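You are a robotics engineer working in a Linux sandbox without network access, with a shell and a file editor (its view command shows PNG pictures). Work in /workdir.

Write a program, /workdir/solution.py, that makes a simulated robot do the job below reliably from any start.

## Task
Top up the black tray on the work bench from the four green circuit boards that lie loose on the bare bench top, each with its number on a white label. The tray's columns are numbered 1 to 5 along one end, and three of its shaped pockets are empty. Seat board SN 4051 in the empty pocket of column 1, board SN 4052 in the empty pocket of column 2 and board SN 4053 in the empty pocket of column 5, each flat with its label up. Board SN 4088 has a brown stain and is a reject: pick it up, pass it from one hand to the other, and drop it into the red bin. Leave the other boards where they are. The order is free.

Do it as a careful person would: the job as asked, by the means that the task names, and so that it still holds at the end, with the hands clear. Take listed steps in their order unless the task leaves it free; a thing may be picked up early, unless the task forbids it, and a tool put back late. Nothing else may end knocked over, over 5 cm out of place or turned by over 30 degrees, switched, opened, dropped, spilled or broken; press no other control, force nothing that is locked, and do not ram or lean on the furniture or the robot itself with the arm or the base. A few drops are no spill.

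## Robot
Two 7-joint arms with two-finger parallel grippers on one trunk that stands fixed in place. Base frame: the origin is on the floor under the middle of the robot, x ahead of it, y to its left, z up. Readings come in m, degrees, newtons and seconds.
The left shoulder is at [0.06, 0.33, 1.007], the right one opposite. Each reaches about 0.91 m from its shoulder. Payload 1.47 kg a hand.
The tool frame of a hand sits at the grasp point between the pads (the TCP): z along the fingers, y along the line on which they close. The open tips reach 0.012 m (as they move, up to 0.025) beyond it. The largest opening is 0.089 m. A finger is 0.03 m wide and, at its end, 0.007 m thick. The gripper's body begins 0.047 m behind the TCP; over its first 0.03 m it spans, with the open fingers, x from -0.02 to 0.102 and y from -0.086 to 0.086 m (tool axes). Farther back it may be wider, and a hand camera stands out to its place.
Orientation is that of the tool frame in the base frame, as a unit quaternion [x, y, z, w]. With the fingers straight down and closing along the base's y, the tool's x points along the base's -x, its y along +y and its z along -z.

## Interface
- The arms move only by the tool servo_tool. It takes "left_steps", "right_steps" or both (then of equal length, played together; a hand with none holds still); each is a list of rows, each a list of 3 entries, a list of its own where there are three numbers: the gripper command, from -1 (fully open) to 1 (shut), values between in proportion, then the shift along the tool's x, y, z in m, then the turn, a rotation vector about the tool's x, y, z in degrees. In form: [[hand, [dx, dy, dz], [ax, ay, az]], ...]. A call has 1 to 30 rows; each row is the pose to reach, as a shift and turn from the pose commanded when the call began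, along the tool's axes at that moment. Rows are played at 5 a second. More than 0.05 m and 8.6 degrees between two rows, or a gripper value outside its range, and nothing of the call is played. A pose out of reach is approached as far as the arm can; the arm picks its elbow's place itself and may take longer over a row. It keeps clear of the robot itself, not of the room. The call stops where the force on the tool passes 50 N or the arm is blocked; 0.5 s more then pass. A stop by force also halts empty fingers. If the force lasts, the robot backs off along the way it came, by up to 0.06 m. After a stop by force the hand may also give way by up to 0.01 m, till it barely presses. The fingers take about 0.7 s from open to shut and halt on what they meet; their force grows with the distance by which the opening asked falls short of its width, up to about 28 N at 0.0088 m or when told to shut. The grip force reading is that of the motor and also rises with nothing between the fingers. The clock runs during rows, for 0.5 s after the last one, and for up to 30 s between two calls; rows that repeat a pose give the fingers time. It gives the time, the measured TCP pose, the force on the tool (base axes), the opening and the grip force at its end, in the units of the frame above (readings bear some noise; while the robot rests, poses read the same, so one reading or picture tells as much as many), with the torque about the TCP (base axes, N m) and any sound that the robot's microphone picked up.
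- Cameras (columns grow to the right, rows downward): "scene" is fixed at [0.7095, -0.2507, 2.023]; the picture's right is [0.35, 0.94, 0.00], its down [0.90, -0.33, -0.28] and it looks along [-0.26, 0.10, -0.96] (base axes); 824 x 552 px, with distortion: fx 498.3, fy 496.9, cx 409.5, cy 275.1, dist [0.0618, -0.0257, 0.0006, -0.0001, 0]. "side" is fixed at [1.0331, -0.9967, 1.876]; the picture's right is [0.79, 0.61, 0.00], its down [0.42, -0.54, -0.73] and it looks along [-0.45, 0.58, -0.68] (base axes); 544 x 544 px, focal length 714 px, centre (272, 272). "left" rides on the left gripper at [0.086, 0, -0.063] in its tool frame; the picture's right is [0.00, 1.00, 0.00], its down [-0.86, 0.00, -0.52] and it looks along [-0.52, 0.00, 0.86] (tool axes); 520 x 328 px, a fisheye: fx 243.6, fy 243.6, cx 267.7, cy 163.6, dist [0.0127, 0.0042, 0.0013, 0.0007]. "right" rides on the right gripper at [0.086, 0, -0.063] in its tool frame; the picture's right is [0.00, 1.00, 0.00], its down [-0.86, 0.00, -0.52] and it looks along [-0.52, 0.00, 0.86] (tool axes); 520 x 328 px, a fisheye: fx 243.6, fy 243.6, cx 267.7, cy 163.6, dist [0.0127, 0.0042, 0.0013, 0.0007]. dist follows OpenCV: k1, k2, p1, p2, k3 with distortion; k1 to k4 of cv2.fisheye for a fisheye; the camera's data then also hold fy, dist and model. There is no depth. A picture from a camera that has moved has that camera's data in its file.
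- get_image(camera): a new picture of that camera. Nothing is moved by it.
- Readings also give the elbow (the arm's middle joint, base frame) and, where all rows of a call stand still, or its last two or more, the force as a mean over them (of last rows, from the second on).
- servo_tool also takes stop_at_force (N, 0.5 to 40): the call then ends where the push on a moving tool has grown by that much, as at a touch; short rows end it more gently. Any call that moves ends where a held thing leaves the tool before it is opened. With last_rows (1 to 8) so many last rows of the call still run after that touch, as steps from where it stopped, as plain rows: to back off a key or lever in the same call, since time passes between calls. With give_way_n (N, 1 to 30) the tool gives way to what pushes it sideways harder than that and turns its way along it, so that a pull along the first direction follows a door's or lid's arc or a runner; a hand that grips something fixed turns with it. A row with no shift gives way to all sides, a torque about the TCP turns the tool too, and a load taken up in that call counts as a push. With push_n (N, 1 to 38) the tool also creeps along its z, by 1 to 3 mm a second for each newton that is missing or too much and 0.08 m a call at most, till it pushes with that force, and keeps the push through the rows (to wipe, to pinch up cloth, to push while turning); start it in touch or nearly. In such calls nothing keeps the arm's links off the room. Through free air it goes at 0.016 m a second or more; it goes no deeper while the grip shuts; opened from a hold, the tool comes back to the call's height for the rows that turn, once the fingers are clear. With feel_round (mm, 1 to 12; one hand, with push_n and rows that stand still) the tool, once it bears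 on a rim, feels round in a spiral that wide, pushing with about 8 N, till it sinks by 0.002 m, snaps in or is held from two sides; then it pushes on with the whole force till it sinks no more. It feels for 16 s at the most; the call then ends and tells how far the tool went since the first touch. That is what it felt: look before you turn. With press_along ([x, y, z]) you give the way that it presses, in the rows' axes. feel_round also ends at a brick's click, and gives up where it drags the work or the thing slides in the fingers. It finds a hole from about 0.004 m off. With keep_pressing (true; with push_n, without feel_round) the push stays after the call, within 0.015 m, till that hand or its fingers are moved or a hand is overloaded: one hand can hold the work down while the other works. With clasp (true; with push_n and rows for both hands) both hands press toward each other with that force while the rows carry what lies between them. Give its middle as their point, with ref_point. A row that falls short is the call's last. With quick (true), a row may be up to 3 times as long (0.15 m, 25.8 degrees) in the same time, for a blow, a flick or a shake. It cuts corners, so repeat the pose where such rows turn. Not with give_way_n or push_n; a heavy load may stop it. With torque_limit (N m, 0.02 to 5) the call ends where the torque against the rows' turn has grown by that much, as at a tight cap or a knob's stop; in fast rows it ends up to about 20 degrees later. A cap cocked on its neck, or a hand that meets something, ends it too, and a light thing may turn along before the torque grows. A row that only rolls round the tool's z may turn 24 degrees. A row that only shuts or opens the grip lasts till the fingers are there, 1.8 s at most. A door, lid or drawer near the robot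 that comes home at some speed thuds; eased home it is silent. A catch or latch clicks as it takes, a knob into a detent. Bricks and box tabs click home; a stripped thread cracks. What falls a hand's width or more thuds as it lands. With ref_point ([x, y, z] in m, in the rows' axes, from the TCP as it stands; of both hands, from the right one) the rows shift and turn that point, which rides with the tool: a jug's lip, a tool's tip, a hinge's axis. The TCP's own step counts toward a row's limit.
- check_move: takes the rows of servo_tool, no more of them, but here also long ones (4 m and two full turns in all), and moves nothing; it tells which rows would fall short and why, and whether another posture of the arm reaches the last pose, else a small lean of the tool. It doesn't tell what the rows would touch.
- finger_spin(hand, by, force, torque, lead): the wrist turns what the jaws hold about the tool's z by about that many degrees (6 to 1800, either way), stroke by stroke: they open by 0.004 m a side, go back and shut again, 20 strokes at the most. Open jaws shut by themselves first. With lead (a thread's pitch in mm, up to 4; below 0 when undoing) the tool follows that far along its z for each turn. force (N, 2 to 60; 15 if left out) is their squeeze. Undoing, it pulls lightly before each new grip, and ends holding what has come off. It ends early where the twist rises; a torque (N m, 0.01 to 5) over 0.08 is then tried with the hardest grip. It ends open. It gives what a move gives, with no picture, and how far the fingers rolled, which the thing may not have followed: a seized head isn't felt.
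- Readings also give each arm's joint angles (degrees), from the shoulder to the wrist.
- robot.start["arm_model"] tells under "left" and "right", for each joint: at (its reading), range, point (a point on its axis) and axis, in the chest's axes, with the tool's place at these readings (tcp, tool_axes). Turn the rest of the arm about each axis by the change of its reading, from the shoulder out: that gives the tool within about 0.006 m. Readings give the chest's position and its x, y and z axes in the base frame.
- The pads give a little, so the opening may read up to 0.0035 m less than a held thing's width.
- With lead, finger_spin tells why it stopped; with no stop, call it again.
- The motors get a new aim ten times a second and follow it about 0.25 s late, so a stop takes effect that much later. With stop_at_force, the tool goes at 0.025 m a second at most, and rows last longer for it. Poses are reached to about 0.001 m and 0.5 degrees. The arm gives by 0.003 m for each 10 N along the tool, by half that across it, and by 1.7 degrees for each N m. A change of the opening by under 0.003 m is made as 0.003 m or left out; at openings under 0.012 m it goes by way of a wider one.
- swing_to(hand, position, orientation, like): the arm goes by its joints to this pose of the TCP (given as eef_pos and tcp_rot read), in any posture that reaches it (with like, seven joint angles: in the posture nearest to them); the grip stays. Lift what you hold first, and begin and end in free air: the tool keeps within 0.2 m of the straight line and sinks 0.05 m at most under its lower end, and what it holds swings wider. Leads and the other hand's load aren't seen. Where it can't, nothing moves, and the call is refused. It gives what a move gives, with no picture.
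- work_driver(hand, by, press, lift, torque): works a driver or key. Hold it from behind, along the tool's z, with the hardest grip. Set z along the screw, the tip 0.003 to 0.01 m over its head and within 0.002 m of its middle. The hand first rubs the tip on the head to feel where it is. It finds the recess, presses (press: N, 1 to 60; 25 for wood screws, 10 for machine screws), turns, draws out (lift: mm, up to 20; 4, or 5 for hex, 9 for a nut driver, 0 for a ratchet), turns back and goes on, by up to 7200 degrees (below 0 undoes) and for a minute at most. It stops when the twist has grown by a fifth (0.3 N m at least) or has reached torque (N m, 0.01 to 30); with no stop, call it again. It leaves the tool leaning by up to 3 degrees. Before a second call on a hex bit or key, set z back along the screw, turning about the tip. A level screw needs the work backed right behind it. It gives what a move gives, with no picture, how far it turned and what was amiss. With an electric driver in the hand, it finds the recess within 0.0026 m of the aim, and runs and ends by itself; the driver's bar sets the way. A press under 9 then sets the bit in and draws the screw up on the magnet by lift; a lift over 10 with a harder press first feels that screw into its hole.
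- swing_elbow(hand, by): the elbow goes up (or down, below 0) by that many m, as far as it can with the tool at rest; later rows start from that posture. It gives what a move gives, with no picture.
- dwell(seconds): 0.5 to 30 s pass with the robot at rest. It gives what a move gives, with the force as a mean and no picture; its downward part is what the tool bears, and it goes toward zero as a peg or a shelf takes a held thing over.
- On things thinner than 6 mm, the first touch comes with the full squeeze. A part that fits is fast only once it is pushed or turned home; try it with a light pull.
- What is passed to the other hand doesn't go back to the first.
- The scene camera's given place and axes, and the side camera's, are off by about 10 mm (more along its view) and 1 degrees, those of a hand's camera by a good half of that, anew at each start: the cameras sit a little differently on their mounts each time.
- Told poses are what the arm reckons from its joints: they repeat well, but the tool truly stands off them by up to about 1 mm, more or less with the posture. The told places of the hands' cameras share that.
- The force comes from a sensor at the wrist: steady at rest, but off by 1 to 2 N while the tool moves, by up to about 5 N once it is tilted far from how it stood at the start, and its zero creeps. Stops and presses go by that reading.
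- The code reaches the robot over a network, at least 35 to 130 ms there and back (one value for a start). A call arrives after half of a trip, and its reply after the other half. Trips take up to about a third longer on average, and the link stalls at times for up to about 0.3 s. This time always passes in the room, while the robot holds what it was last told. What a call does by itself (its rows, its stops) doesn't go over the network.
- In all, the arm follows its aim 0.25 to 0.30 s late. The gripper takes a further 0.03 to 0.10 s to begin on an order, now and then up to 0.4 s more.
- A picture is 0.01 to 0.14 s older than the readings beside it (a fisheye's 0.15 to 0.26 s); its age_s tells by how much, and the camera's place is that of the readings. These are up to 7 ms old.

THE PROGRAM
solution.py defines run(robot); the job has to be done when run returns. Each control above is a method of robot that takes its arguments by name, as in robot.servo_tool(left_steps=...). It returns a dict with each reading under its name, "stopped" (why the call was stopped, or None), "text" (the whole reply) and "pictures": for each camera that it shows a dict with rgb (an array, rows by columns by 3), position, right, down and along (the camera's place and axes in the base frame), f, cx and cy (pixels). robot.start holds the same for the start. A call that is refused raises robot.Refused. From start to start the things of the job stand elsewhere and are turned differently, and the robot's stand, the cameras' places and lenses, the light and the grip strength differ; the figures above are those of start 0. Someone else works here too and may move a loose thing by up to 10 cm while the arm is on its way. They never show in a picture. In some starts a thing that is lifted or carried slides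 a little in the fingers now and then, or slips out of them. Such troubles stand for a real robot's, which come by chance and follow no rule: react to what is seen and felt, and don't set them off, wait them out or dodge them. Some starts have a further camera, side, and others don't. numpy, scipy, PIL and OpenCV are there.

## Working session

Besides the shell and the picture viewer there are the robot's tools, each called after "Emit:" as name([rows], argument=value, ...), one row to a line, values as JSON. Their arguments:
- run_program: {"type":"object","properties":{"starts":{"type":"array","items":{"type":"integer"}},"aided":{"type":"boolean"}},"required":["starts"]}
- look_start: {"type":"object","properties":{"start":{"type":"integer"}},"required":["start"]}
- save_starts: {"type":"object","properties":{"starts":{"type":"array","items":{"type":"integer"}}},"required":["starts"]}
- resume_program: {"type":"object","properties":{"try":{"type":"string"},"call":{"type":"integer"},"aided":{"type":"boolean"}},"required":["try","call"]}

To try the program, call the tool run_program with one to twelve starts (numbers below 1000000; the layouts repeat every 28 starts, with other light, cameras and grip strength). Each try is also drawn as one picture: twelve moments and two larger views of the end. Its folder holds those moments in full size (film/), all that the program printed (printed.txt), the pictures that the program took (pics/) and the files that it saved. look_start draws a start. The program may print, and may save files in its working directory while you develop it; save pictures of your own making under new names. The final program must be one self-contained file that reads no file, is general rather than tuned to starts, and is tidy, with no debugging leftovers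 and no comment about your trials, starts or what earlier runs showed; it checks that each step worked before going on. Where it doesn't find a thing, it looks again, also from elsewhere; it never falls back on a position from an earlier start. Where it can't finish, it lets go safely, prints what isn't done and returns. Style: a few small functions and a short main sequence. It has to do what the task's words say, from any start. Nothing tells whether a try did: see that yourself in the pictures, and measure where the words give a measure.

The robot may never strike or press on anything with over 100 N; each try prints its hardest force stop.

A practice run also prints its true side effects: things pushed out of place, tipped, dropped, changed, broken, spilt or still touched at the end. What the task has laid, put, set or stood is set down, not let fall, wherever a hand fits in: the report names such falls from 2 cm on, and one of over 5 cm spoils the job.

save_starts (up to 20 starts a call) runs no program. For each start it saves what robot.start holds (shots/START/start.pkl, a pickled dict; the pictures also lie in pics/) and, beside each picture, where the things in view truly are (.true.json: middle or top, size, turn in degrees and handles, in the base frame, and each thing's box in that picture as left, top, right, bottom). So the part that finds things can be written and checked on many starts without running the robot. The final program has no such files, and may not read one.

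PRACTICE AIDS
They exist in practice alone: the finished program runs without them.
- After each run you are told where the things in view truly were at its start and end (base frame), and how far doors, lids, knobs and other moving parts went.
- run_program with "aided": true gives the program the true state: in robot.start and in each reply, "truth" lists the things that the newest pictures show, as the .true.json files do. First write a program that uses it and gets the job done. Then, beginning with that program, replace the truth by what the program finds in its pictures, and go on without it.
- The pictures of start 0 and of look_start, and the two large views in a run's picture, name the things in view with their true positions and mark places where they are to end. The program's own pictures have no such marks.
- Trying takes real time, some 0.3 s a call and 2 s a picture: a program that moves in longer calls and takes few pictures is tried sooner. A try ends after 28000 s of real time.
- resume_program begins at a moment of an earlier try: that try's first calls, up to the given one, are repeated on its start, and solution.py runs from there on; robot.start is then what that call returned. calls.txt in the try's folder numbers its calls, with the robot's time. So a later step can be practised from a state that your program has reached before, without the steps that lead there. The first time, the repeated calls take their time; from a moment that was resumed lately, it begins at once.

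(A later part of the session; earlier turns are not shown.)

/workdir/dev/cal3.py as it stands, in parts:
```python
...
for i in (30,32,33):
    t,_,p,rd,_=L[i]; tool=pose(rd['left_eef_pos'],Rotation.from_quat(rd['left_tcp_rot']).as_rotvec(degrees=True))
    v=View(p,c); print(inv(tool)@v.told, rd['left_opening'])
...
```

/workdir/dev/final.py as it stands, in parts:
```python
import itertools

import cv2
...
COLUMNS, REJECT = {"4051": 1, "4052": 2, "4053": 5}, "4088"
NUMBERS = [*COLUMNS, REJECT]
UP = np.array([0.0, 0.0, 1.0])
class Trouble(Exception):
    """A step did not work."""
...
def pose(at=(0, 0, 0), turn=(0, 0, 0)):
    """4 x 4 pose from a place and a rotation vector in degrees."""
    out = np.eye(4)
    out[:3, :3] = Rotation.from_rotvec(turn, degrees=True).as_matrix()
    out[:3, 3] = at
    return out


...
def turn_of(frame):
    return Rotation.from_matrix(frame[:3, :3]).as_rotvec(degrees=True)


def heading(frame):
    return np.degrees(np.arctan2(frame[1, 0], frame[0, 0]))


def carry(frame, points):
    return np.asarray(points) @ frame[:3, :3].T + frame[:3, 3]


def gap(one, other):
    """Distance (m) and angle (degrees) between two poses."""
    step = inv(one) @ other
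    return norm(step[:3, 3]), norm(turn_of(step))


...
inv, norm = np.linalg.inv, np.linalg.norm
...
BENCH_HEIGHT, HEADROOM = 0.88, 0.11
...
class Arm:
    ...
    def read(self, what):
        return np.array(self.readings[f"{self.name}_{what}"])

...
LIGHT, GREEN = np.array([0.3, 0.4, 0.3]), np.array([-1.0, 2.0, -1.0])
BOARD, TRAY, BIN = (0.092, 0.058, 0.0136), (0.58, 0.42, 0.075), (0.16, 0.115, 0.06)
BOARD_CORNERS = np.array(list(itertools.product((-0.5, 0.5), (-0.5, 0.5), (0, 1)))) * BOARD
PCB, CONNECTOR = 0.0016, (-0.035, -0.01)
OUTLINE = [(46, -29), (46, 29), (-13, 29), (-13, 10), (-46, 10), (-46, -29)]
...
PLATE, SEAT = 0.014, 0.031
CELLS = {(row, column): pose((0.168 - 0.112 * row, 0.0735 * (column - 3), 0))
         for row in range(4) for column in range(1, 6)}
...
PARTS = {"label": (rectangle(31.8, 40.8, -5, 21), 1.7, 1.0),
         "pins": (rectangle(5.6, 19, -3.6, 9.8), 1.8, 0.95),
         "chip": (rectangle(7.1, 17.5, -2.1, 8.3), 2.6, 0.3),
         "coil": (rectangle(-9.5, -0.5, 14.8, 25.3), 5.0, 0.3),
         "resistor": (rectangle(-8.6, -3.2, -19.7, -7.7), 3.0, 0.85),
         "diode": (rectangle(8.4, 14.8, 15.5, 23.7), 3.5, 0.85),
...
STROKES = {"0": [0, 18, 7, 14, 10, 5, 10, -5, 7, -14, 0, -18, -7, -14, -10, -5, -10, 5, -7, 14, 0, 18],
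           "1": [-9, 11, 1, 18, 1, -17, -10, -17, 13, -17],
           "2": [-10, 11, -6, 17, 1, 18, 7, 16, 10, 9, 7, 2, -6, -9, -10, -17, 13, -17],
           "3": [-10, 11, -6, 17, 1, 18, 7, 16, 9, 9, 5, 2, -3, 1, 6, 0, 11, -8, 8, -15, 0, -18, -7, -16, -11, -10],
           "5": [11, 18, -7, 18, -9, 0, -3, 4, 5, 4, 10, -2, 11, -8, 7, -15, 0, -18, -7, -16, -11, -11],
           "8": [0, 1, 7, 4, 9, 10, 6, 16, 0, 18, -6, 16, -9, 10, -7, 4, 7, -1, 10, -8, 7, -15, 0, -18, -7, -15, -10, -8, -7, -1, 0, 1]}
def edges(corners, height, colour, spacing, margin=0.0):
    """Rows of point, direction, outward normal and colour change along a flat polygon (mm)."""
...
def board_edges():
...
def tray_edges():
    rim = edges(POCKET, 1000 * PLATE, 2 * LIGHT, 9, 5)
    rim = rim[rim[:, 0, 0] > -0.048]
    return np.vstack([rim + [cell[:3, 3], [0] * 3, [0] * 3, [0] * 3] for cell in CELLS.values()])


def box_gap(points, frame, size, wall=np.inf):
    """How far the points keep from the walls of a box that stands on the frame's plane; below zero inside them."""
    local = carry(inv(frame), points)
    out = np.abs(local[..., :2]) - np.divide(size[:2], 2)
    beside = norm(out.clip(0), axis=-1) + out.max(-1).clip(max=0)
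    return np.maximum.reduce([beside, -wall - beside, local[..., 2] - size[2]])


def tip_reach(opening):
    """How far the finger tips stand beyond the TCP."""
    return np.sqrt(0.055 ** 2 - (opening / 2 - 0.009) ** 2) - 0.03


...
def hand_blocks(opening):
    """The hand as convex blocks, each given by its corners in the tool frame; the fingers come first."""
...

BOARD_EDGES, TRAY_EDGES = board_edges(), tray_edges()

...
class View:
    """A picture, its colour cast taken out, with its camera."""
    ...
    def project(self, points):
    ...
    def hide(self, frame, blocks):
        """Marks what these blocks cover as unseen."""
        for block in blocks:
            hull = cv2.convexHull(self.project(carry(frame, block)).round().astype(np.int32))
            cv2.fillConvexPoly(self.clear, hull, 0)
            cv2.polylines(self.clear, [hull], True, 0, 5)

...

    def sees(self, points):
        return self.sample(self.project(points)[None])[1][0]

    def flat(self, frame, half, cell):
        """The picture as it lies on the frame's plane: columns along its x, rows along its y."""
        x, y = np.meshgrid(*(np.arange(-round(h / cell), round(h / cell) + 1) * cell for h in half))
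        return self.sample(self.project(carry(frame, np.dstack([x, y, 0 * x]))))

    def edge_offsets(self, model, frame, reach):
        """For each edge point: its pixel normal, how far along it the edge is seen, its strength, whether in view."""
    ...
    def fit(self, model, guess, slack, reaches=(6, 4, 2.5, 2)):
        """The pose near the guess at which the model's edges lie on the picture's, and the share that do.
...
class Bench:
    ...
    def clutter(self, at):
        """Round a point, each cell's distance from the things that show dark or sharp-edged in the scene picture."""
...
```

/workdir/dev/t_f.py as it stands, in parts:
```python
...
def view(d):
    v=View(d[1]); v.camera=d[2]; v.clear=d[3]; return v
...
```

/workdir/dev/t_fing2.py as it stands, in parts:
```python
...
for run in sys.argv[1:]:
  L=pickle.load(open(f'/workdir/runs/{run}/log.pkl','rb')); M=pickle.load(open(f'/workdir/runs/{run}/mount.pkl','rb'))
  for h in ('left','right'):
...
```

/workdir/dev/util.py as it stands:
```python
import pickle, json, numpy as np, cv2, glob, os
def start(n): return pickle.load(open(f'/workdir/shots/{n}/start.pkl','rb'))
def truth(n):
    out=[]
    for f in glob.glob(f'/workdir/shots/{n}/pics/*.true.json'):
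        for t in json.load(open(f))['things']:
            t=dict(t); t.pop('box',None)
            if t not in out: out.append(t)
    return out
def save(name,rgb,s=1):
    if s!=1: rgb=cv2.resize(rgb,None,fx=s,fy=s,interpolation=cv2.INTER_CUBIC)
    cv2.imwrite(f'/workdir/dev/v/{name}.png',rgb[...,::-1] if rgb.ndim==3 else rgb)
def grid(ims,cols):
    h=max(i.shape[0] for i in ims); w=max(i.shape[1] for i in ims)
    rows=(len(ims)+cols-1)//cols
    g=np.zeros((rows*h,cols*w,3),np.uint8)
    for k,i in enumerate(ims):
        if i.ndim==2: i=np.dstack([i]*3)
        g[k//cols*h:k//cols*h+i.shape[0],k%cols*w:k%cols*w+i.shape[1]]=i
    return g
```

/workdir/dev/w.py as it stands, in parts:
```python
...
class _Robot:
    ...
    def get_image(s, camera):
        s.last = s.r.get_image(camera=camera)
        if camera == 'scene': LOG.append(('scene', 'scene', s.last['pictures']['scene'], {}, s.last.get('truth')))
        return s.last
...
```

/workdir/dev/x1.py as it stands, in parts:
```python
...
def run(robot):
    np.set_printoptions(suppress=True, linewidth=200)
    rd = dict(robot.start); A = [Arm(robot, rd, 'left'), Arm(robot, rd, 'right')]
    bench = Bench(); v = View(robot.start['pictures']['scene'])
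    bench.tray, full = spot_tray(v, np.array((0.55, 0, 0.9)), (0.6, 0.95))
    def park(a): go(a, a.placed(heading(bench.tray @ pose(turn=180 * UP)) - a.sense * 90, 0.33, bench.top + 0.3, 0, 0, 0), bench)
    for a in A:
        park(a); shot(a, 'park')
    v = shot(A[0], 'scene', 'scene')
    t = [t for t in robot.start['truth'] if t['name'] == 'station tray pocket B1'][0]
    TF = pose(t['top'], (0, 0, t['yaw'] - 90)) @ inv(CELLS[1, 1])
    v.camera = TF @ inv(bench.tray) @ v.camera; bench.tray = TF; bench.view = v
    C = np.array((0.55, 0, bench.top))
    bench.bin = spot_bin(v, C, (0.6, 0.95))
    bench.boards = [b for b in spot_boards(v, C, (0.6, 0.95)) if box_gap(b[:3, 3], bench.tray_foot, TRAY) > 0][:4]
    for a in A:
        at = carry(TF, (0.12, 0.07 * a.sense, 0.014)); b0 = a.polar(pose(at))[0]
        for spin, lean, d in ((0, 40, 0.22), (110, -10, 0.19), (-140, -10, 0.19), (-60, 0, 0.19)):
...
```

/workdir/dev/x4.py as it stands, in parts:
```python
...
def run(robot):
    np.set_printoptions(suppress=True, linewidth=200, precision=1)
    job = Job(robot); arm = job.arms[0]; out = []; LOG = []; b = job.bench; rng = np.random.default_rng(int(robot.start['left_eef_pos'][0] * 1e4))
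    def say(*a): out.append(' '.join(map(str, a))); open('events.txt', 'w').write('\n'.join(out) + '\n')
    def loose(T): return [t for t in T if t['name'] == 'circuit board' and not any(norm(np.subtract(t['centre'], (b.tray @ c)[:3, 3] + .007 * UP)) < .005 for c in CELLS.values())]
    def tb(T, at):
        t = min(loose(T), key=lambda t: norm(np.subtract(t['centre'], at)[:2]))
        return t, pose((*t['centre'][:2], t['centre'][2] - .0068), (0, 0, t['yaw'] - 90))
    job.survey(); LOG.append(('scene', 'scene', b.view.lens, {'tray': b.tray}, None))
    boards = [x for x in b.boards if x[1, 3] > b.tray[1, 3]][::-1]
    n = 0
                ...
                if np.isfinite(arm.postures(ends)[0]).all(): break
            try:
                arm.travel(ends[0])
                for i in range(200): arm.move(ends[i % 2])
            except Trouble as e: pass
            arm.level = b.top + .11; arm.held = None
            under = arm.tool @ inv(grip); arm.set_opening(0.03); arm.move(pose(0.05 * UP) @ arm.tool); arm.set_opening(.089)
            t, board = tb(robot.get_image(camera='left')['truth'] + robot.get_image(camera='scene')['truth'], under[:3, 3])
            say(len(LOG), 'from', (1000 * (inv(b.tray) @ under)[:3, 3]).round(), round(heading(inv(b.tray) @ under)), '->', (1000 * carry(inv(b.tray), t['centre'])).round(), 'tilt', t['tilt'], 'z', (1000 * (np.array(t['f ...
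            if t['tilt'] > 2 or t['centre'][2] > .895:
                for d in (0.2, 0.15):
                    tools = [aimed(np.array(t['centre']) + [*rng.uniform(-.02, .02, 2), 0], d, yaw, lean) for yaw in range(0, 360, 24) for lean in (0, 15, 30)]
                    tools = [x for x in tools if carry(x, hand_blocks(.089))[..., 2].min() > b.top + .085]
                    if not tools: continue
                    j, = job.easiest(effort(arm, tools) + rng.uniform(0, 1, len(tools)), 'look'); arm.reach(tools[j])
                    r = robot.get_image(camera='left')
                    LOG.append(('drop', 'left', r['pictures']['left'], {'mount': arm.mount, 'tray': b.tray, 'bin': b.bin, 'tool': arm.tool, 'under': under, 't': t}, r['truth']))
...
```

```bash
cd /workdir/dev; mkdir -p v1; cp p?.py w.py final.py v1/
python - <<'E'
import re
s=open('p0.py').read()
s=s.replace("import itertools\n","import functools\nimport itertools\n")
s=s.replace('''def gap(one, other):''','''def carry_each(frames, points):
    return np.array([carry(frame, points) for frame in frames])


def gap(one, other):''')
open('p0.py','w').write(s)

s=open('p2.py').read()
s=s.replace("itertools.product((-0.5, 0.5), (-0.5, 0.5), (0, 1))","itertools.product((-0.5, 0, 0.5), (-0.5, 0.5), (0, 1))")
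a=s.index("def box_gap"); b=s.index("def tip_reach")
s=s[:a]+'''def box_gap(points, frame, size, wall=np.inf):
    """How far the points keep from a box on the frame's plane, or from its walls: sideways, and upward."""
    local = carry(inv(frame), points)
    out = np.abs(local[..., :2]) - np.divide(size[:2], 2)
    beside = norm(out.clip(0), axis=-1) + out.max(-1).clip(max=0)
    return np.maximum(beside, -wall - beside), local[..., 2] - size[2]


'''+s[b:]
s=s.replace('''BOARD_EDGES, TRAY_EDGES = board_edges(), tray_edges()''','''@functools.cache
def hand_points(opening):
    blocks = hand_blocks(opening)
    one, other = np.triu_indices(8, 1)
    return np.concatenate([blocks] + [blocks[:, one] * k + blocks[:, other] * (1 - k) for k in (0.3, 0.7)], 1).reshape(-1, 3)


BOARD_EDGES, BACK_EDGES, TRAY_EDGES = board_edges(), edges(OUTLINE, 0, -GREEN, 3.5, 1), tray_edges()''')
s=s.replace('''    def sees(self, points):''','''    def faces(self, frame):
        return carry(inv(frame), self.camera[:3, 3])[2] > 0

    def sees(self, points):''')
open('p2.py','w').write(s)
E
cat > p3.py <<'E'

def blur(picture, width):
    return cv2.GaussianBlur(picture, (0, 0), width)


@functools.cache
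def board_templates(cell, step, label_side):
    """A board at each turn: its greenness, its brightness, and what it covers."""
    middle, half = 150, round(0.057 / cell)
    top = np.zeros((2 * middle + 1, 2 * middle + 1, 3), np.float32)
    for corners, colour in [(OUTLINE, (1, 0.65, 1))] + [(corners, (0, light, 1)) for corners, _, light in PARTS.values() if label_side]:
        cv2.fillPoly(top, [np.round(2 * np.array(corners) + middle).astype(np.int32)], colour)
    top = blur(top, 1600 * cell)
    turned = []
    for turn in range(0, 360, step):
        warp = cv2.getRotationMatrix2D((middle, middle), -turn, 0.0005 / cell)
        warp[:, 2] += half - middle
        turned.append(cv2.warpAffine(top, warp, (2 * half + 1, 2 * half + 1)))
    green, light, cover = np.moveaxis(turned, -1, 0)
    return green, light / np.maximum(cover, 0.01), cover


def likeness(patches, templates, weights):
    """Weighted correlation of each patch with each template."""
    patches, templates, weights = (np.reshape(stack, (len(stack), np.size(templates[0]))) for stack in (patches, templates, weights))
    weights = weights / weights.sum(1, keepdims=True)
    templates = templates - (templates * weights).sum(1, keepdims=True)
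    spread = np.square(patches) @ weights.T - np.square(patches @ weights.T)
    return patches @ (templates * weights).T / np.sqrt((spread + 2e-4) * (np.square(templates) * weights).sum(1))


def spot_boards(view, plane, half, least=0.55):
    """Rough poses of the boards that lie on this plane round its origin, the clearest first."""
    cell, step = 0.003, 6
    green, light, cover = board_templates(cell, step, view.faces(plane))
    rim = len(cover[0]) // 2
    colours, seen = view.flat(plane @ pose(PCB * UP), np.ceil(np.divide(half, cell) + rim) * cell, cell / 2)
    colours = blur(colours * seen[..., None], 1)[::2, ::2]
    maps = np.float32([colours @ GREEN / (blur(colours @ LIGHT, 3) + 0.1), colours @ LIGHT])
    greenish = (blur(maps[0], 5) - blur(maps[0], 16) > 0.012) & (cv2.dilate(blur(maps[0], 3), np.ones((25, 25))) < 0.6)
    rows, columns = np.nonzero(greenish[rim:-rim, rim:-rim])
    patches = np.lib.stride_tricks.sliding_window_view(maps, cover[0].shape, (1, 2))[:, rows, columns]
    scores = likeness(patches[0], green, np.array([cv2.dilate(one, np.ones((5, 5))) for one in cover]))
    if view.faces(plane):
        scores = np.minimum(scores, likeness(patches[1], light, cover ** 4))
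    places = cell * np.column_stack([columns + rim - maps.shape[2] // 2, rows + rim - maps.shape[1] // 2, 0 * rows])
    boards = []
    while len(rows) and scores.max() > least:
        place, turn = np.unravel_index(scores.argmax(), scores.shape)
        boards.append(plane @ pose(places[place], turn * step * UP))
        scores[norm(places - places[place], axis=1) < 0.035] = 0
    return boards


def spot_tray(view, plane, half):
    """Rough pose of the tray, from the grid of its boards, whose size also corrects the camera's distance."""
    boards = spot_boards(view, plane, half)
    places = np.array([board[:3, 3] for board in boards])
    cells = np.array([cell[:3, 3] for cell in CELLS.values()])
    votes = []
    for board, cell in itertools.product(boards, CELLS.values()):
        expected = carry(board @ inv(cell), cells)
        apart = norm(expected[:, None] - places, axis=2)
        filled = apart.min(1) < 0.025
        votes.append((filled.sum() - 0.7 * (view.sees(expected) & ~filled).sum(), filled, apart.argmin(1)))
    if not votes or max(vote[0] for vote in votes) < 4:
        raise Trouble("the tray is not in view")
    _, filled, nearest = max(votes, key=lambda vote: vote[0])
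    warp = cv2.estimateAffinePartial2D(cells[filled, :2].copy(), places[nearest[filled], :2].copy(), ransacReprojThreshold=0.012)[0]
    middle = np.append(warp[:, 2], plane[2, 3])
    view.camera[:3, 3] = middle + (view.camera[:3, 3] - middle) / norm(warp[:, 0])
    return pose(middle, heading(warp) * UP)


def spot_bin(view, centre, half):
    """Pose of the red bin's foot, x along its length."""
    cell, turns = 0.003, np.arange(0, 180, 4)
    colours, seen = view.flat(pose(centre + BIN[2] * UP), half, cell)
    colours = blur(colours, 1)
    red = np.float32(seen * np.where(colours[..., 0] - colours[..., 1:].max(2) > 0.25 * colours[..., 0] + 0.03, 1, -1))
    around = cell * np.dstack([*np.meshgrid(*[np.arange(-35, 36)] * 2), np.zeros((71, 71))])
    scores = np.array([cv2.filter2D(red, -1, np.float32(box_gap(around, pose(turn=turn * UP), BIN)[0] < 0), borderType=cv2.BORDER_CONSTANT) for turn in turns])
    if scores.max() * cell ** 2 < 0.3 * BIN[0] * BIN[1]:
        raise Trouble("the red bin is not in view")
    turn, row, column = np.unravel_index(scores.argmax(), scores.shape)
    return pose(centre + cell * np.array([column - red.shape[1] // 2, row - red.shape[0] // 2, 0]), turns[turn] * UP)


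def fit_tray(view, rough):
    """The pose of the tray that a close picture shows within a few centimetres of this one."""
    for along, across, enough in ((1, 0, 0.66), (4, 2, 0.55)):
        guesses = [rough @ pose((0.009 * x, 0.012 * y, 0)) for x in range(-along, along + 1) for y in range(-across, across + 1)]
        tray, share = max((view.fit(TRAY_EDGES, guess, [8, 8, 15, 1, 1, 2], (10, 6, 4, 2.5, 2)) for guess in guesses), key=lambda fit: fit[1])
        if share > enough:
            return view.fit(TRAY_EDGES, tray, [8, 8, 8, 1, 1, 2], (3, 2))[0]
    raise Trouble("the tray is not where it was expected")


def green_area(view, frame, half):
    """How many square centimetres of this rectangle show the green of a board."""
    colours, seen = view.flat(frame, half, 0.002)
    return 0.04 * (seen & (blur(colours, 1) @ GREEN > 0.15 * blur(colours, 1) @ LIGHT + 0.03)).sum()


def match_board(view, guess):
    """The board's pose near this guess that suits the picture best, and how well it does."""
    if view.faces(guess):
        board, _ = view.fit(BOARD_EDGES, guess, [5, 5, 6, 6, 6, 5], (14, 10, 6, 4, 2.5, 2))
        return view.fit(BOARD_EDGES, board, [5, 5, 5, 4, 4, 5], (3, 2))
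    board, share = view.fit(BACK_EDGES, guess, [5, 5, 0.5, 0.5, 0.5, 5], (14, 10, 6, 4, 2.5, 2))
    return board, share * green_area(view, board @ pose((0.016, 0, 0)), (0.024, 0.024)) / 25 - 0.15


def fit_board(view, guesses):
    """The pose of the board that the picture shows near one of these poses."""
    board, share = max((match_board(view, guess) for guess in guesses), key=lambda fit: fit[1])
    if share < 0.5:
        raise Trouble("the board is not where it was expected")
    return board


def read_label(view, board):
    """For each number, how badly it fits the board's label and stain; a far view counts for little."""
    label, seen = view.flat(board @ pose((0.036, 0.0144, PCB), 90 * UP), (0.0052, 0.0031), 0.0001)
    chip, chip_seen = view.flat(board @ pose((0.0123, 0.0031, 0.0026)), (0.004, 0.004), 0.001)
    stained = (chip[..., 0] - chip[..., 2]).mean() > 0.25 * chip.mean()
    weight = np.clip((0.19 - gap(view.camera, board @ pose((0.036, 0.0144, 0)))[0]) / 0.05, 0.2, 1)
    misfits = []
    for number in NUMBERS:
        ink = np.zeros(seen.shape, np.float32)
        cv2.polylines(ink, [np.reshape(STROKES[digit], (-1, 2)) + (x, 31) for digit, x in zip(number[1:], (19, 52, 85))], False, 1, 4)
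        match = max(cv2.matchTemplate(np.float32(-label @ LIGHT), blur(ink, width)[5:-5, 12:-4], cv2.TM_CCOEFF_NORMED).max() for width in (2.5, 3.5, 4.5, 6))
        misfits.append(seen.all() * weight * np.log(1 - match ** 2) + chip_seen.all() * (stained != (number == REJECT)))
    return np.array(misfits)


def empty_pockets(view, tray):
    """For each board that is to be seated, the cell of its column that shows no board."""
    pockets = {}
    for number, column in COLUMNS.items():
        places = [tray @ CELLS[row, column] @ pose((0.016, 0, 0)) for row in range(4)]
        empty = [row for row, place in enumerate(places) if view.sees(place[None, :3, 3]) and green_area(view, place, (0.024, 0.024)) < 1.2]
        if len(empty) != 1:
            raise Trouble(f"column {column} does not show one empty pocket")
        pockets[number] = empty[0], column
    return pockets
E
cat > p4.py <<'E'


# ---------------------------------------------------------------- the bench

CLUTTER_HEIGHT, MAP_CELL, MAP_MIDDLE, MAP_HALF = 0.1, 0.004, (0.55, 0), (0.6, 0.96)


class Bench:
    """What stands on the bench, as last seen."""

    def __init__(self):
        self.tray = pose((0.6, 0, BENCH_HEIGHT + SEAT), 180 * UP)
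        self.bin = self.clutter = None
        self.boards, self.pockets = [], {}

    @property
    def top(self):
        return self.tray[2, 3] - SEAT

    @property
    def foot(self):
        return self.tray @ pose((0.006, 0, -SEAT))

    def pocket(self, number):
        return self.tray @ CELLS[self.pockets[number]]

    def cell_of(self, board):
        """The cell in whose pocket the board lies flat, if any."""
        for cell, place in CELLS.items():
            if np.abs(carry(inv(self.tray @ place) @ board, BOARD_CORNERS) - BOARD_CORNERS).max() < 0.006:
                return cell

    def update(self, view, tray):
        """Takes the bin, the boards on the bare top and all other things from the scene picture."""
        self.tray, ground = tray, pose((*MAP_MIDDLE, tray[2, 3] - SEAT))
        self.bin = spot_bin(view, ground[:3, 3], MAP_HALF)
        self.boards = [board for board in spot_boards(view, ground, MAP_HALF) if box_gap(board[:3, 3], self.foot, TRAY)[0] > 0]
        colours, seen = view.flat(ground, MAP_HALF, MAP_CELL / 2)
        red = np.log(blur(colours[..., 0], 1.2)[::2, ::2].clip(0.03))
        rows, columns = np.indices(red.shape) * MAP_CELL
        points = carry(ground, np.dstack([columns - MAP_HALF[0], rows - MAP_HALF[1], 0 * rows]))
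        unknown = cv2.erode(np.uint8(seen[::2, ::2]), np.ones((5, 5))) > 0
        for frame, size, margin in [(self.foot, TRAY, 0.03), (self.bin, BIN, 0.025)] + [(board, BOARD, 0.012) for board in self.boards]:
            unknown &= box_gap(points, frame, size)[0] > margin
        bare = np.percentile(red[unknown & (box_gap(points, self.foot, (TRAY[0], TRAY[1] + 0.4, 0))[0] < 0)], 60)
        taken = unknown & ((red < bare - 0.38) | (cv2.morphologyEx(red, cv2.MORPH_GRADIENT, np.ones((3, 3))) > 0.2))
        taken = cv2.morphologyEx(cv2.morphologyEx(np.uint8(taken), cv2.MORPH_CLOSE, np.ones((15, 15))), cv2.MORPH_OPEN, np.ones((5, 5)))
        self.clutter = MAP_CELL * (cv2.distanceTransform(1 - taken, cv2.DIST_L2, 5) - cv2.distanceTransform(taken, cv2.DIST_L2, 5))

    def gaps(self, points):
        """How far the points keep, sideways and upward, from the top, the tray's plate, its walls and each other thing."""
        cells = ((points[..., :2] - MAP_MIDDLE + MAP_HALF) / MAP_CELL).round().astype(int)
        height = points[..., 2] - self.top
        return np.array([(0 * height - 1, height), box_gap(points, self.foot, (*TRAY[:2], SEAT + PLATE)), box_gap(points, self.foot, TRAY, 0.012),
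                         (self.clutter[cells[..., 1].clip(0, len(self.clutter) - 1), cells[..., 0].clip(0, len(self.clutter[0]) - 1)], height - CLUTTER_HEIGHT),
                         box_gap(points, self.bin, BIN, 0.004)] + [box_gap(points, board, BOARD) for board in self.boards])

    def lift(self, points, margin):
        """How far each set of points has to rise to pass over what is under or next to it by this margin."""
        beside, above = self.gaps(points).swapaxes(0, 1)
        return np.where(beside < 0.02, margin - above, -np.inf).max((0, -1))

    def tightness(self, points):
        """For each set of points, a cost that grows as it nears anything; what is only roughly known counts more."""
        gaps = self.gaps(points).max(1).min(-1)
        room = np.minimum(gaps[2], (gaps[3:].min(0) + 0.003) / 4)
        return np.where((room > 0.0005) & (gaps[:2].min(0) > -0.0005), (0.003 / room) ** 2, np.inf)

    def planes(self, at):
        """Planes near this point on which a board may lie: flat on something, upside down, or leaning on the tray's wall."""
        x, y, _ = carry(inv(self.foot), at)
        levels = [pose((*at[:2], self.top + height)) for height in (0, SEAT + PLATE, BIN[2])]
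        wall = self.foot @ pose((x, np.sign(y) * (TRAY[1] / 2 - 0.006), TRAY[2]), -90 * np.sign(y) * UP + 90 * UP)
        slopes = [wall @ pose(turn=(tilt, 0, 0)) for tilt in (-70, -55, -40, 20, 35, 50)]
        return levels + [level @ pose(0.011 * UP, (180, 0, 0)) for level in levels[:2]] + slopes

    def loose_board(self, view, at):
        """The board near this point that the picture shows best, leaving out those that filled the tray from the start."""
        fits = [match_board(view, guess) for plane in self.planes(at) if view.faces(plane) == (plane[2, 2] > 0)
                for guess in spot_boards(view, plane, (0.14, 0.14), 0.4)]
        fits = [(board, share) for board, share in fits if share > 0.5 and self.cell_of(board) in (None, *self.pockets.values())]
        return max(fits, key=lambda fit: fit[1] - 3 * norm((fit[0][:3, 3] - at)[:2]))[0] if fits else None
E
cat > lib.py <<'E'
from util import *
for _k in range(6): exec(open(f'/workdir/dev/p{_k}.py').read())
np.set_printoptions(precision=4,suppress=True,linewidth=160)
def u8(a): return np.clip(a,0,255).astype(np.uint8)
def toolof(rd,h): return pose(rd[h+'_eef_pos'],Rotation.from_quat(rd[h+'_tcp_rot']).as_rotvec(degrees=True))
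def six(T): return np.r_[T[:3,3]*1000,turn_of(T)].round(1)
def draw(v,model,frame,s=2,reach=2):
    im=cv2.resize(u8(v.rgb*200*(0.6+0.4*v.clear[...,None])),None,fx=s,fy=s,interpolation=cv2.INTER_CUBIC)
    n,o,st,seen=v.edge_offsets(model,frame,reach); px=v.project(carry(frame,model[:,0]))
    for p,a,b,c in zip(px,o,st,seen):
        if c: cv2.circle(im,tuple(int(round(x)) for x in (p+.5)*s-.5),1,(0,0,255) if abs(a)<.9 and b>.01 else (255,0,0),-1)
    return im
def truetray(T):
    t=[t for t in T if t['name']=='station tray pocket B1'][0]
    return pose(t['top'],(0,0,t['yaw']-90))@inv(CELLS[1,1])
def log(run): return pickle.load(open(f'/workdir/runs/{run}/log.pkl','rb'))
def trueboards(T): return [pose((*t['centre'][:2],t['foot_top_z'][0]),(0,0,t['yaw']-90)) for t in T if t['name']=='circuit board' and 'centre' in t]
def pic(p): return {**{k:(np.array(v) if isinstance(v,list) else v) for k,v in json.load(open(p+'.json')).items()},'rgb':cv2.imread(p+'.png')[...,::-1].copy()}
def scenebench(n,b=None):
    s=start(n); T=truth(n); b=b or Bench(); v=View(s['pictures']['scene'])
    rough=spot_tray(v,pose((*MAP_MIDDLE,.88+SEAT)),MAP_HALF); tray=truetray(T); v.camera=tray@inv(rough)@v.camera
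    b.update(v,tray); b.pockets={'4051':(1,1),'4052':(1,2),'4053':(0,5)}; b.rough=rough
    return b,v,T
E
cat > t_cl.py <<'E'
from lib import *
import sys,time
ims=[]
for n in range(28):
    t0=time.time(); b,v,T=scenebench(n); dt=time.time()-t0
    tb=[x for x in trueboards(T) if x[2,3]<.89]
    try: ep=empty_pockets(v,b.tray)==b.pockets
    except Trouble: ep='?'
    print(n,'rough',six(inv(b.tray)@b.rough)[[0,1,5]],len(b.boards),[round(1000*min(norm((x-y)[:2,3]) for y in tb)) for x in b.boards],ep,round(dt,1))
    F=b.tray@pose((0.1,0,-SEAT),(0,0,90)); c=.004
    im,seen=v.flat(F,(.76,.32),c); im=u8(im*200*seen[...,None]).copy()
    x,y=np.meshgrid(np.arange(-190,191)*c,np.arange(-80,81)*c); d=b.gaps(carry(F,np.dstack([x,y,0*x])))[3,0]
    im[d<0]=im[d<0]*[.6,.4,.4]+[100,0,0]
    im=im[::-1].copy(); cv2.putText(im,str(n),(5,20),0,.7,(255,255,0),2); ims.append(im)
save('g',grid(ims,4))
E
python t_cl.py
```

```text
0 rough [ 9.2 -2.4 -0.2] 4 [5, 3, 5, 4] True 5.3
1 rough [-24.2  -7.3   0.1] 5 [1, 2, 3, 2, 297] True 4.5
2 rough [10.   2.3  0. ] 4 [4, 3, 4, 4] True 4.7
3 rough [16.2 -7.2  0. ] 4 [4, 3, 3, 7] True 4.4
4 rough [ 2.7 17.8 -0.4] 4 [4, 2, 1, 4] True 3.7
5 rough [-4.  -4.2 -0.5] 4 [1, 1, 5, 4] True 3.9
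6 rough [ 16.2 -12.3  -0.2] 4 [3, 4, 6, 6] True 3.1
7 rough [-5.9  7.3 -1.2] 4 [1, 2, 4, 4] True 4.8
8 rough [-2.7 10.5  1. ] 4 [4, 2, 0, 2] True 3.4
9 rough [-0.1 -5.7  0.8] 4 [2, 2, 3, 1] True 3.6
10 rough [-14.4   7.4  -0.3] 4 [4, 2, 1, 4] True 3.5
11 rough [-10.2  -5.    0.2] 4 [1, 2, 2, 1] True 4.3
12 rough [ 19.1 -22.5  -1.1] 4 [1, 5, 3, 2] True 3.6
13 rough [-0.4  6.8 -0.4] 4 [1, 5, 3, 5] True 3.8
14 rough [-18.3  13.1   0.5] 4 [2, 4, 6, 4] True 3.8
15 rough [-4.1 -1.8  0. ] 4 [4, 2, 3, 5] True 3.1
16 rough [-20.1  -0.9  -0.5] 4 [2, 4, 1, 2] True 2.6
17 rough [-10.3   1.5  -0.5] 4 [2, 3, 1, 4] True 4.0
18 rough [ 2.9 12.6 -0.8] 4 [4, 1, 0, 1] True 3.3
19 rough [-11.6  13.2   0. ] 4 [3, 0, 2, 2] True 3.7
20 rough [21.3 -2.3  0.4] 4 [4, 3, 5, 19] True 3.8
21 rough [-23.3   9.4  -0.2] 4 [1, 5, 4, 2] True 4.2
22 rough [-3.6 17.3 -0. ] 4 [2, 1, 4, 1] True 4.0
23 rough [ -4.  -11.1  -0.3] 4 [5, 4, 3, 5] True 3.1
24 rough [15.3 11.3  0.3] 4 [3, 2, 2, 2] True 3.4
25 rough [15.6  5.6 -0.6] 4 [1, 2, 3, 1] True 3.4
26 rough [-4.7  0.3  0.1] 4 [2, 1, 2, 3] True 4.0
27 rough [11.6  1.3  0.3] 4 [1, 3, 4, 4] True 4.3
```

View /workdir/dev/v/g.png

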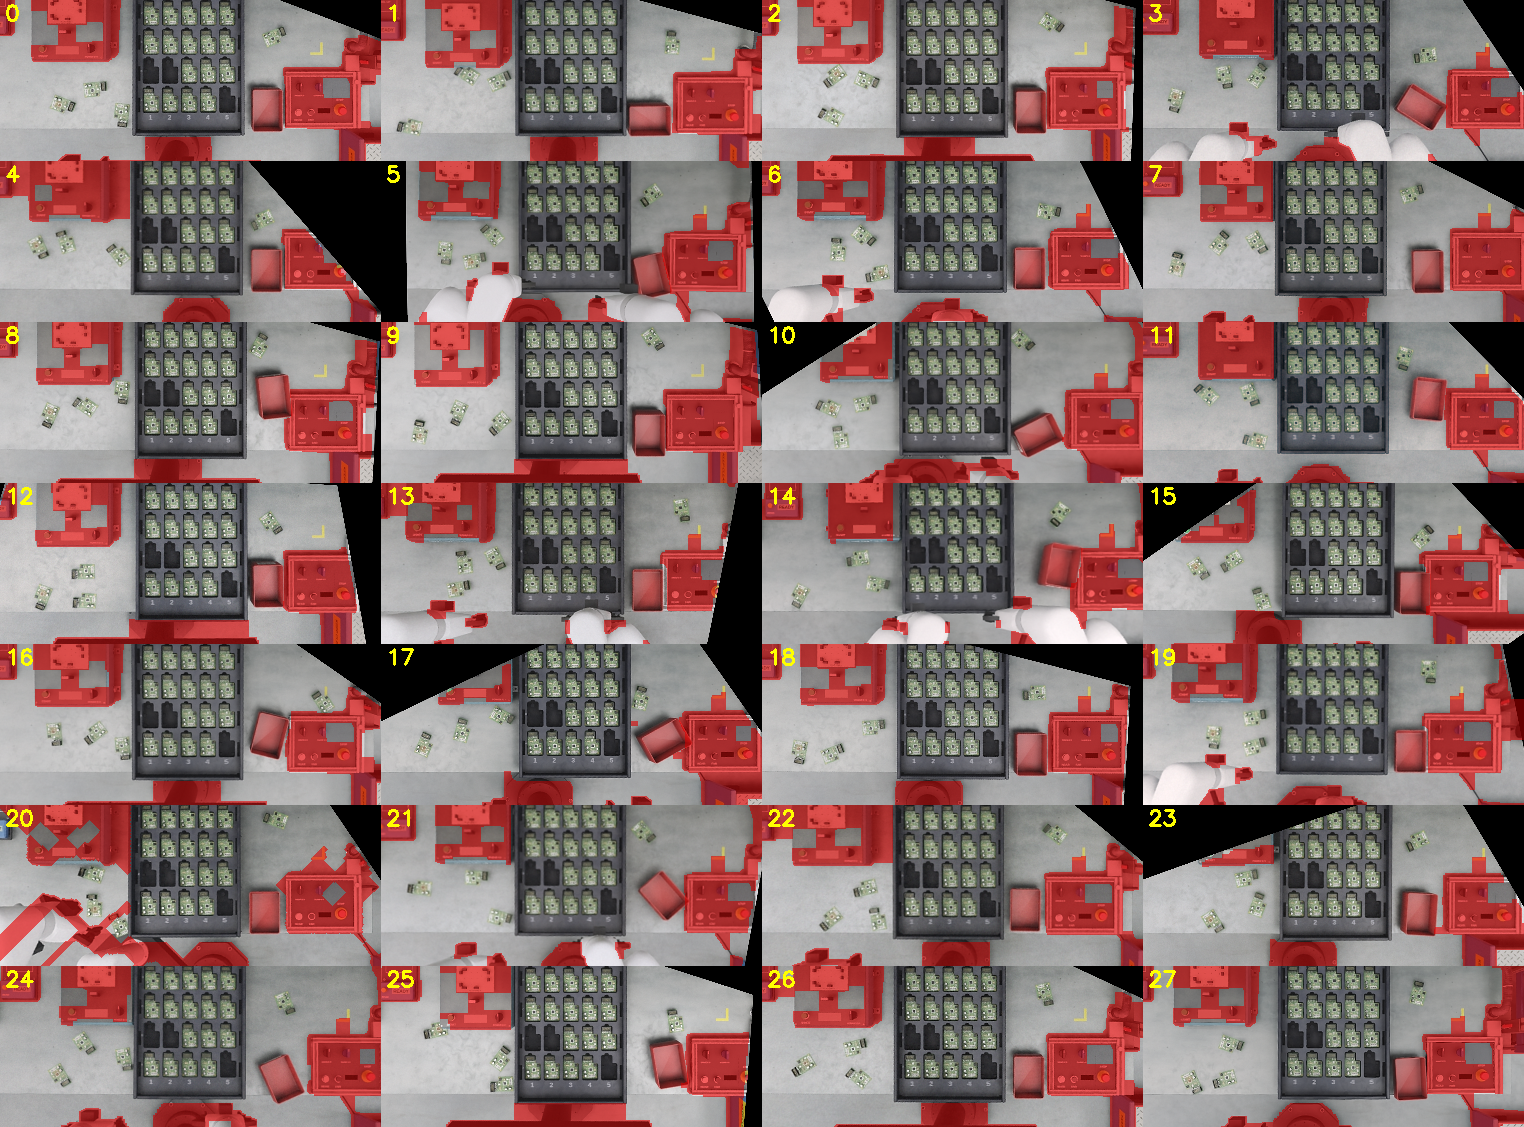

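```bash
cd /workdir/dev; python - <<'E'
s=open('p4.py').read()
a=s.index("        red = np.log("); b=s.index("        self.clutter = MAP_CELL")
s=s[:a]+'''        red, _, blue = cv2.split(np.log(blur(colours, 1.2)[::2, ::2].clip(0.03)))
        rows, columns = np.indices(red.shape) * MAP_CELL
        points = carry(ground, np.dstack([columns - MAP_HALF[0], rows - MAP_HALF[1], 0 * rows]))
        unknown = cv2.erode(np.uint8(seen[::2, ::2]), np.ones((5, 5))) > 0
        for frame, size, margin in [(self.foot, TRAY, 0.03), (self.bin, BIN, 0.025)] + [(board, BOARD, 0.012) for board in self.boards]:
            unknown &= box_gap(points, frame, size)[0] > margin
        beside_tray = unknown & (box_gap(points, self.foot, (TRAY[0], TRAY[1] + 0.4, 0))[0] < 0)
        shade, tint = ((value - np.percentile(value[beside_tray], 60)).clip(max=0) for value in (red, red - blue))
        taken = np.uint8(unknown & ((shade < -0.38) | (tint < -0.12) | (cv2.morphologyEx(shade, cv2.MORPH_GRADIENT, np.ones((3, 3))) > 0.2)))
        for operation, width in ((cv2.MORPH_CLOSE, 23), (cv2.MORPH_OPEN, 5)):
            taken = cv2.morphologyEx(taken, operation, cv2.getStructuringElement(cv2.MORPH_ELLIPSE, (width, width)))
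'''+s[b:]
open('p4.py','w').write(s)
E
python t_cl.py >/dev/null
cat > t_d.py <<'E'
from lib import *
import time
ims=[]
for run in ('012_start0','012_start9','012_start93'):
    for i,(tag,cam,p,rd,tr) in enumerate(log(run)):
        if tag!='drop': continue
        v=View(p,rd['mount']); v.hide(rd['tool'],hand_blocks(.089)[:4]); b=Bench(); b.tray=rd['tray']; b.bin=rd['bin']; b.pockets={'4051':(1,1),'4052':(1,2),'4053':(0,5)}
        try: b.tray=truetray(tr)
        except: pass
        t0=time.time(); B=b.loose_board(v,rd['under'][:3,3]); t=rd['t']
        if B is None: print(run,i,t['tilt'],'NONE'); continue
        print(run,i,'tilt',t['tilt'],round(np.degrees(np.arccos(B[2,2]))),'err',(1000*(carry(B,(0,0,.0068))-t['centre'])).round(),'share',round(match_board(v,B)[1],2),round(time.time()-t0,1),(read_label(v,B)).round(2))
E
python t_d.py
```

```text
012_start0 1 tilt 29 29 err [-1.  1.  3.] share 0.74 2.9 [-0.2  -0.23 -0.16  0.85]
012_start0 2 tilt 29 29 err [0. 1. 1.] share 0.74 4.0 [-0.7  -1.12 -0.75  0.34]
012_start0 4 tilt 0 1 err [-1.  3.  2.] share 0.74 2.9 [-0.15 -0.11 -0.11  0.86]
012_start0 5 tilt 0 1 err [-1.  2.  1.] share 0.72 2.5 [-1.12 -0.8  -0.76  0.58]
012_start9 1 tilt 7 7 err [ 2. -3.  1.] share 0.8 2.5 [ 0.89  0.86  0.86 -0.2 ]
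012_start93 1 tilt 176 180 err [-0. -1. -1.] share 0.75 0.9 [-0.02 -0.02 -0.02  0.99]
012_start93 3 tilt 0 2 err [-1. -1.  3.] share 0.82 3.5 [-0.19 -0.17 -0.15  0.92]
012_start93 4 tilt 0 1 err [-1. -1.  2.] share 0.76 3.2 [-1.   -0.63 -0.64  0.64]
012_start93 6 tilt 0 1 err [-2. -1.  4.] share 0.82 3.4 [-0.21 -0.17 -0.17  0.9 ]
012_start93 7 tilt 0 1 err [ 0. -1.  2.] share 0.78 2.7 [-0.29 -0.21 -0.19  0.89]
012_start93 9 tilt 16 14 err [-2.  0.  1.] share 0.8 4.7 [-0.16 -0.13 -0.14  0.92]
012_start93 10 tilt 16 16 err [-2. -0.  1.] share 0.76 2.7 [-0.67 -0.44 -0.49  0.72]
```

View /workdir/dev/v/g.png

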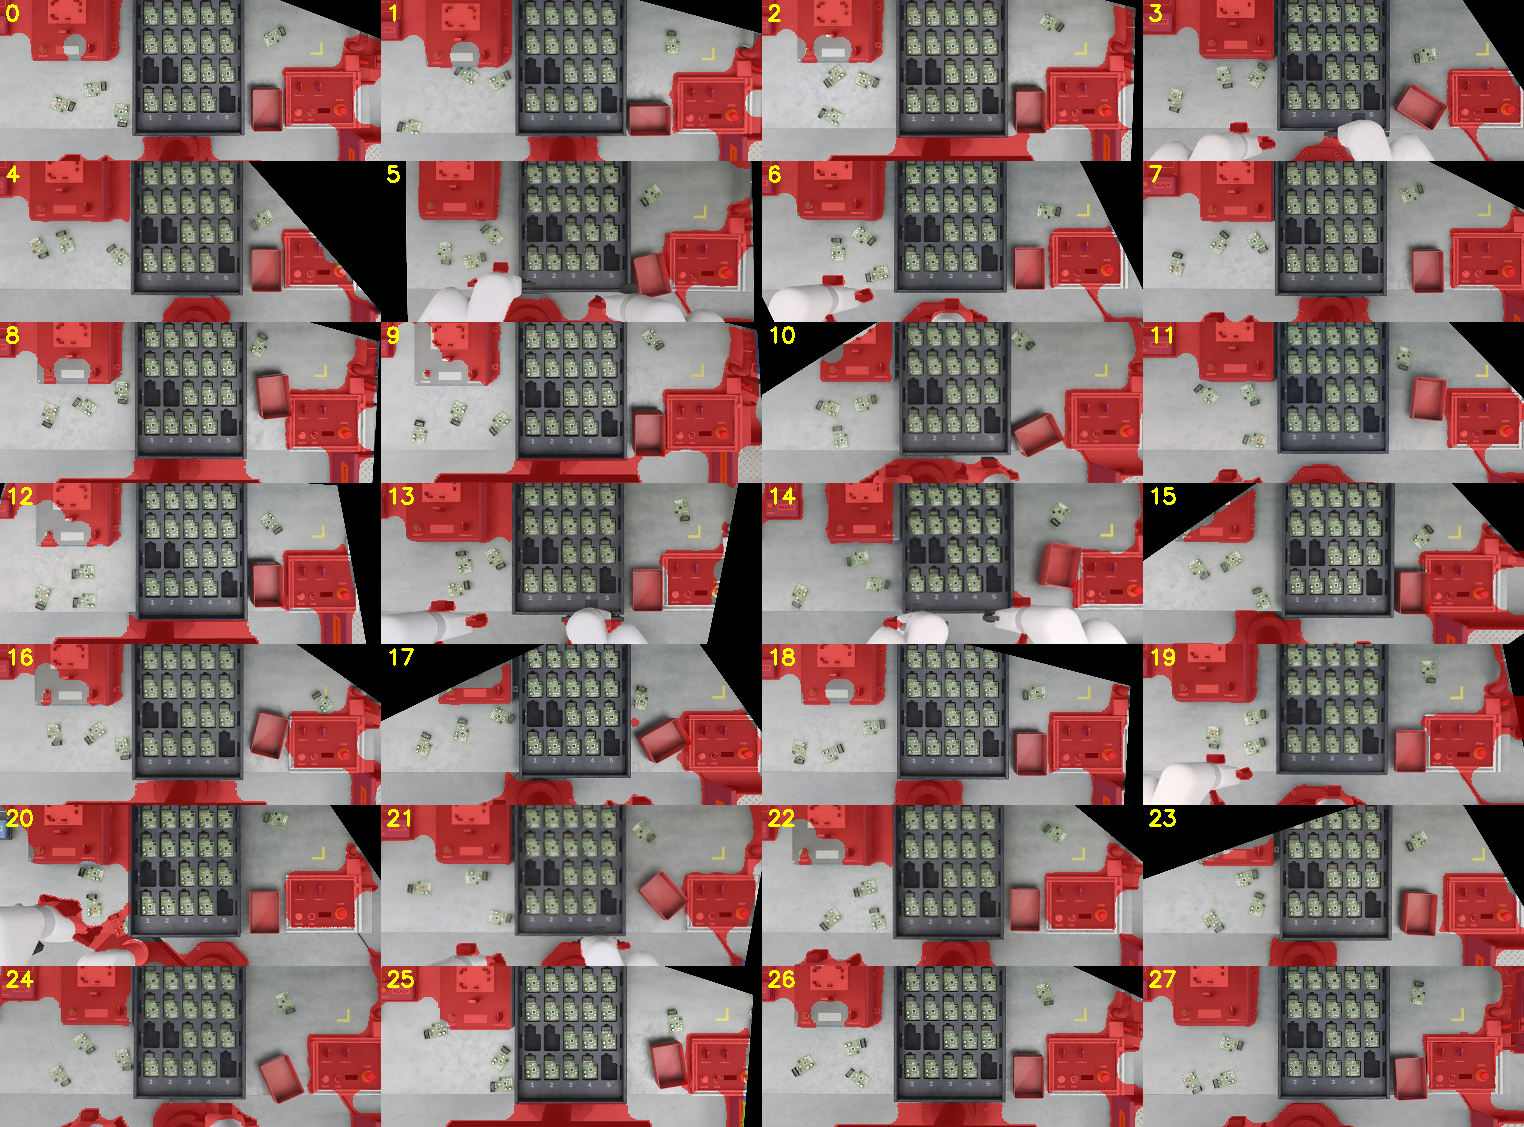

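```bash
cd /workdir/dev; python - <<'E'
s=open('p4.py').read()
a=s.index("        shade, tint = "); b=s.index("        self.clutter = MAP_CELL")
s=s[:a]+'''        shade, tint = (value - np.percentile(value[beside_tray], 60) for value in (red, red - blue))
        sharp = (cv2.morphologyEx(shade, cv2.MORPH_GRADIENT, np.ones((3, 3))) > 0.17) & (cv2.dilate(tint, np.ones((5, 5))) < 0.2)
        taken = cv2.morphologyEx(np.uint8(unknown & (sharp | (shade < -0.38) | (tint < -0.12))), cv2.MORPH_CLOSE, np.ones((21, 21)))
        taken = cv2.morphologyEx(taken, cv2.MORPH_OPEN, np.ones((5, 5)))
'''+s[b:]
open('p4.py','w').write(s)
E
python t_cl.py >/dev/null; python -c "
import cv2; im=cv2.imread('v/g.png'); cv2.imwrite('v/g.png',cv2.resize(im,None,fx=.8,fy=.8,interpolation=cv2.INTER_AREA))"
```

```text
(no output)
```

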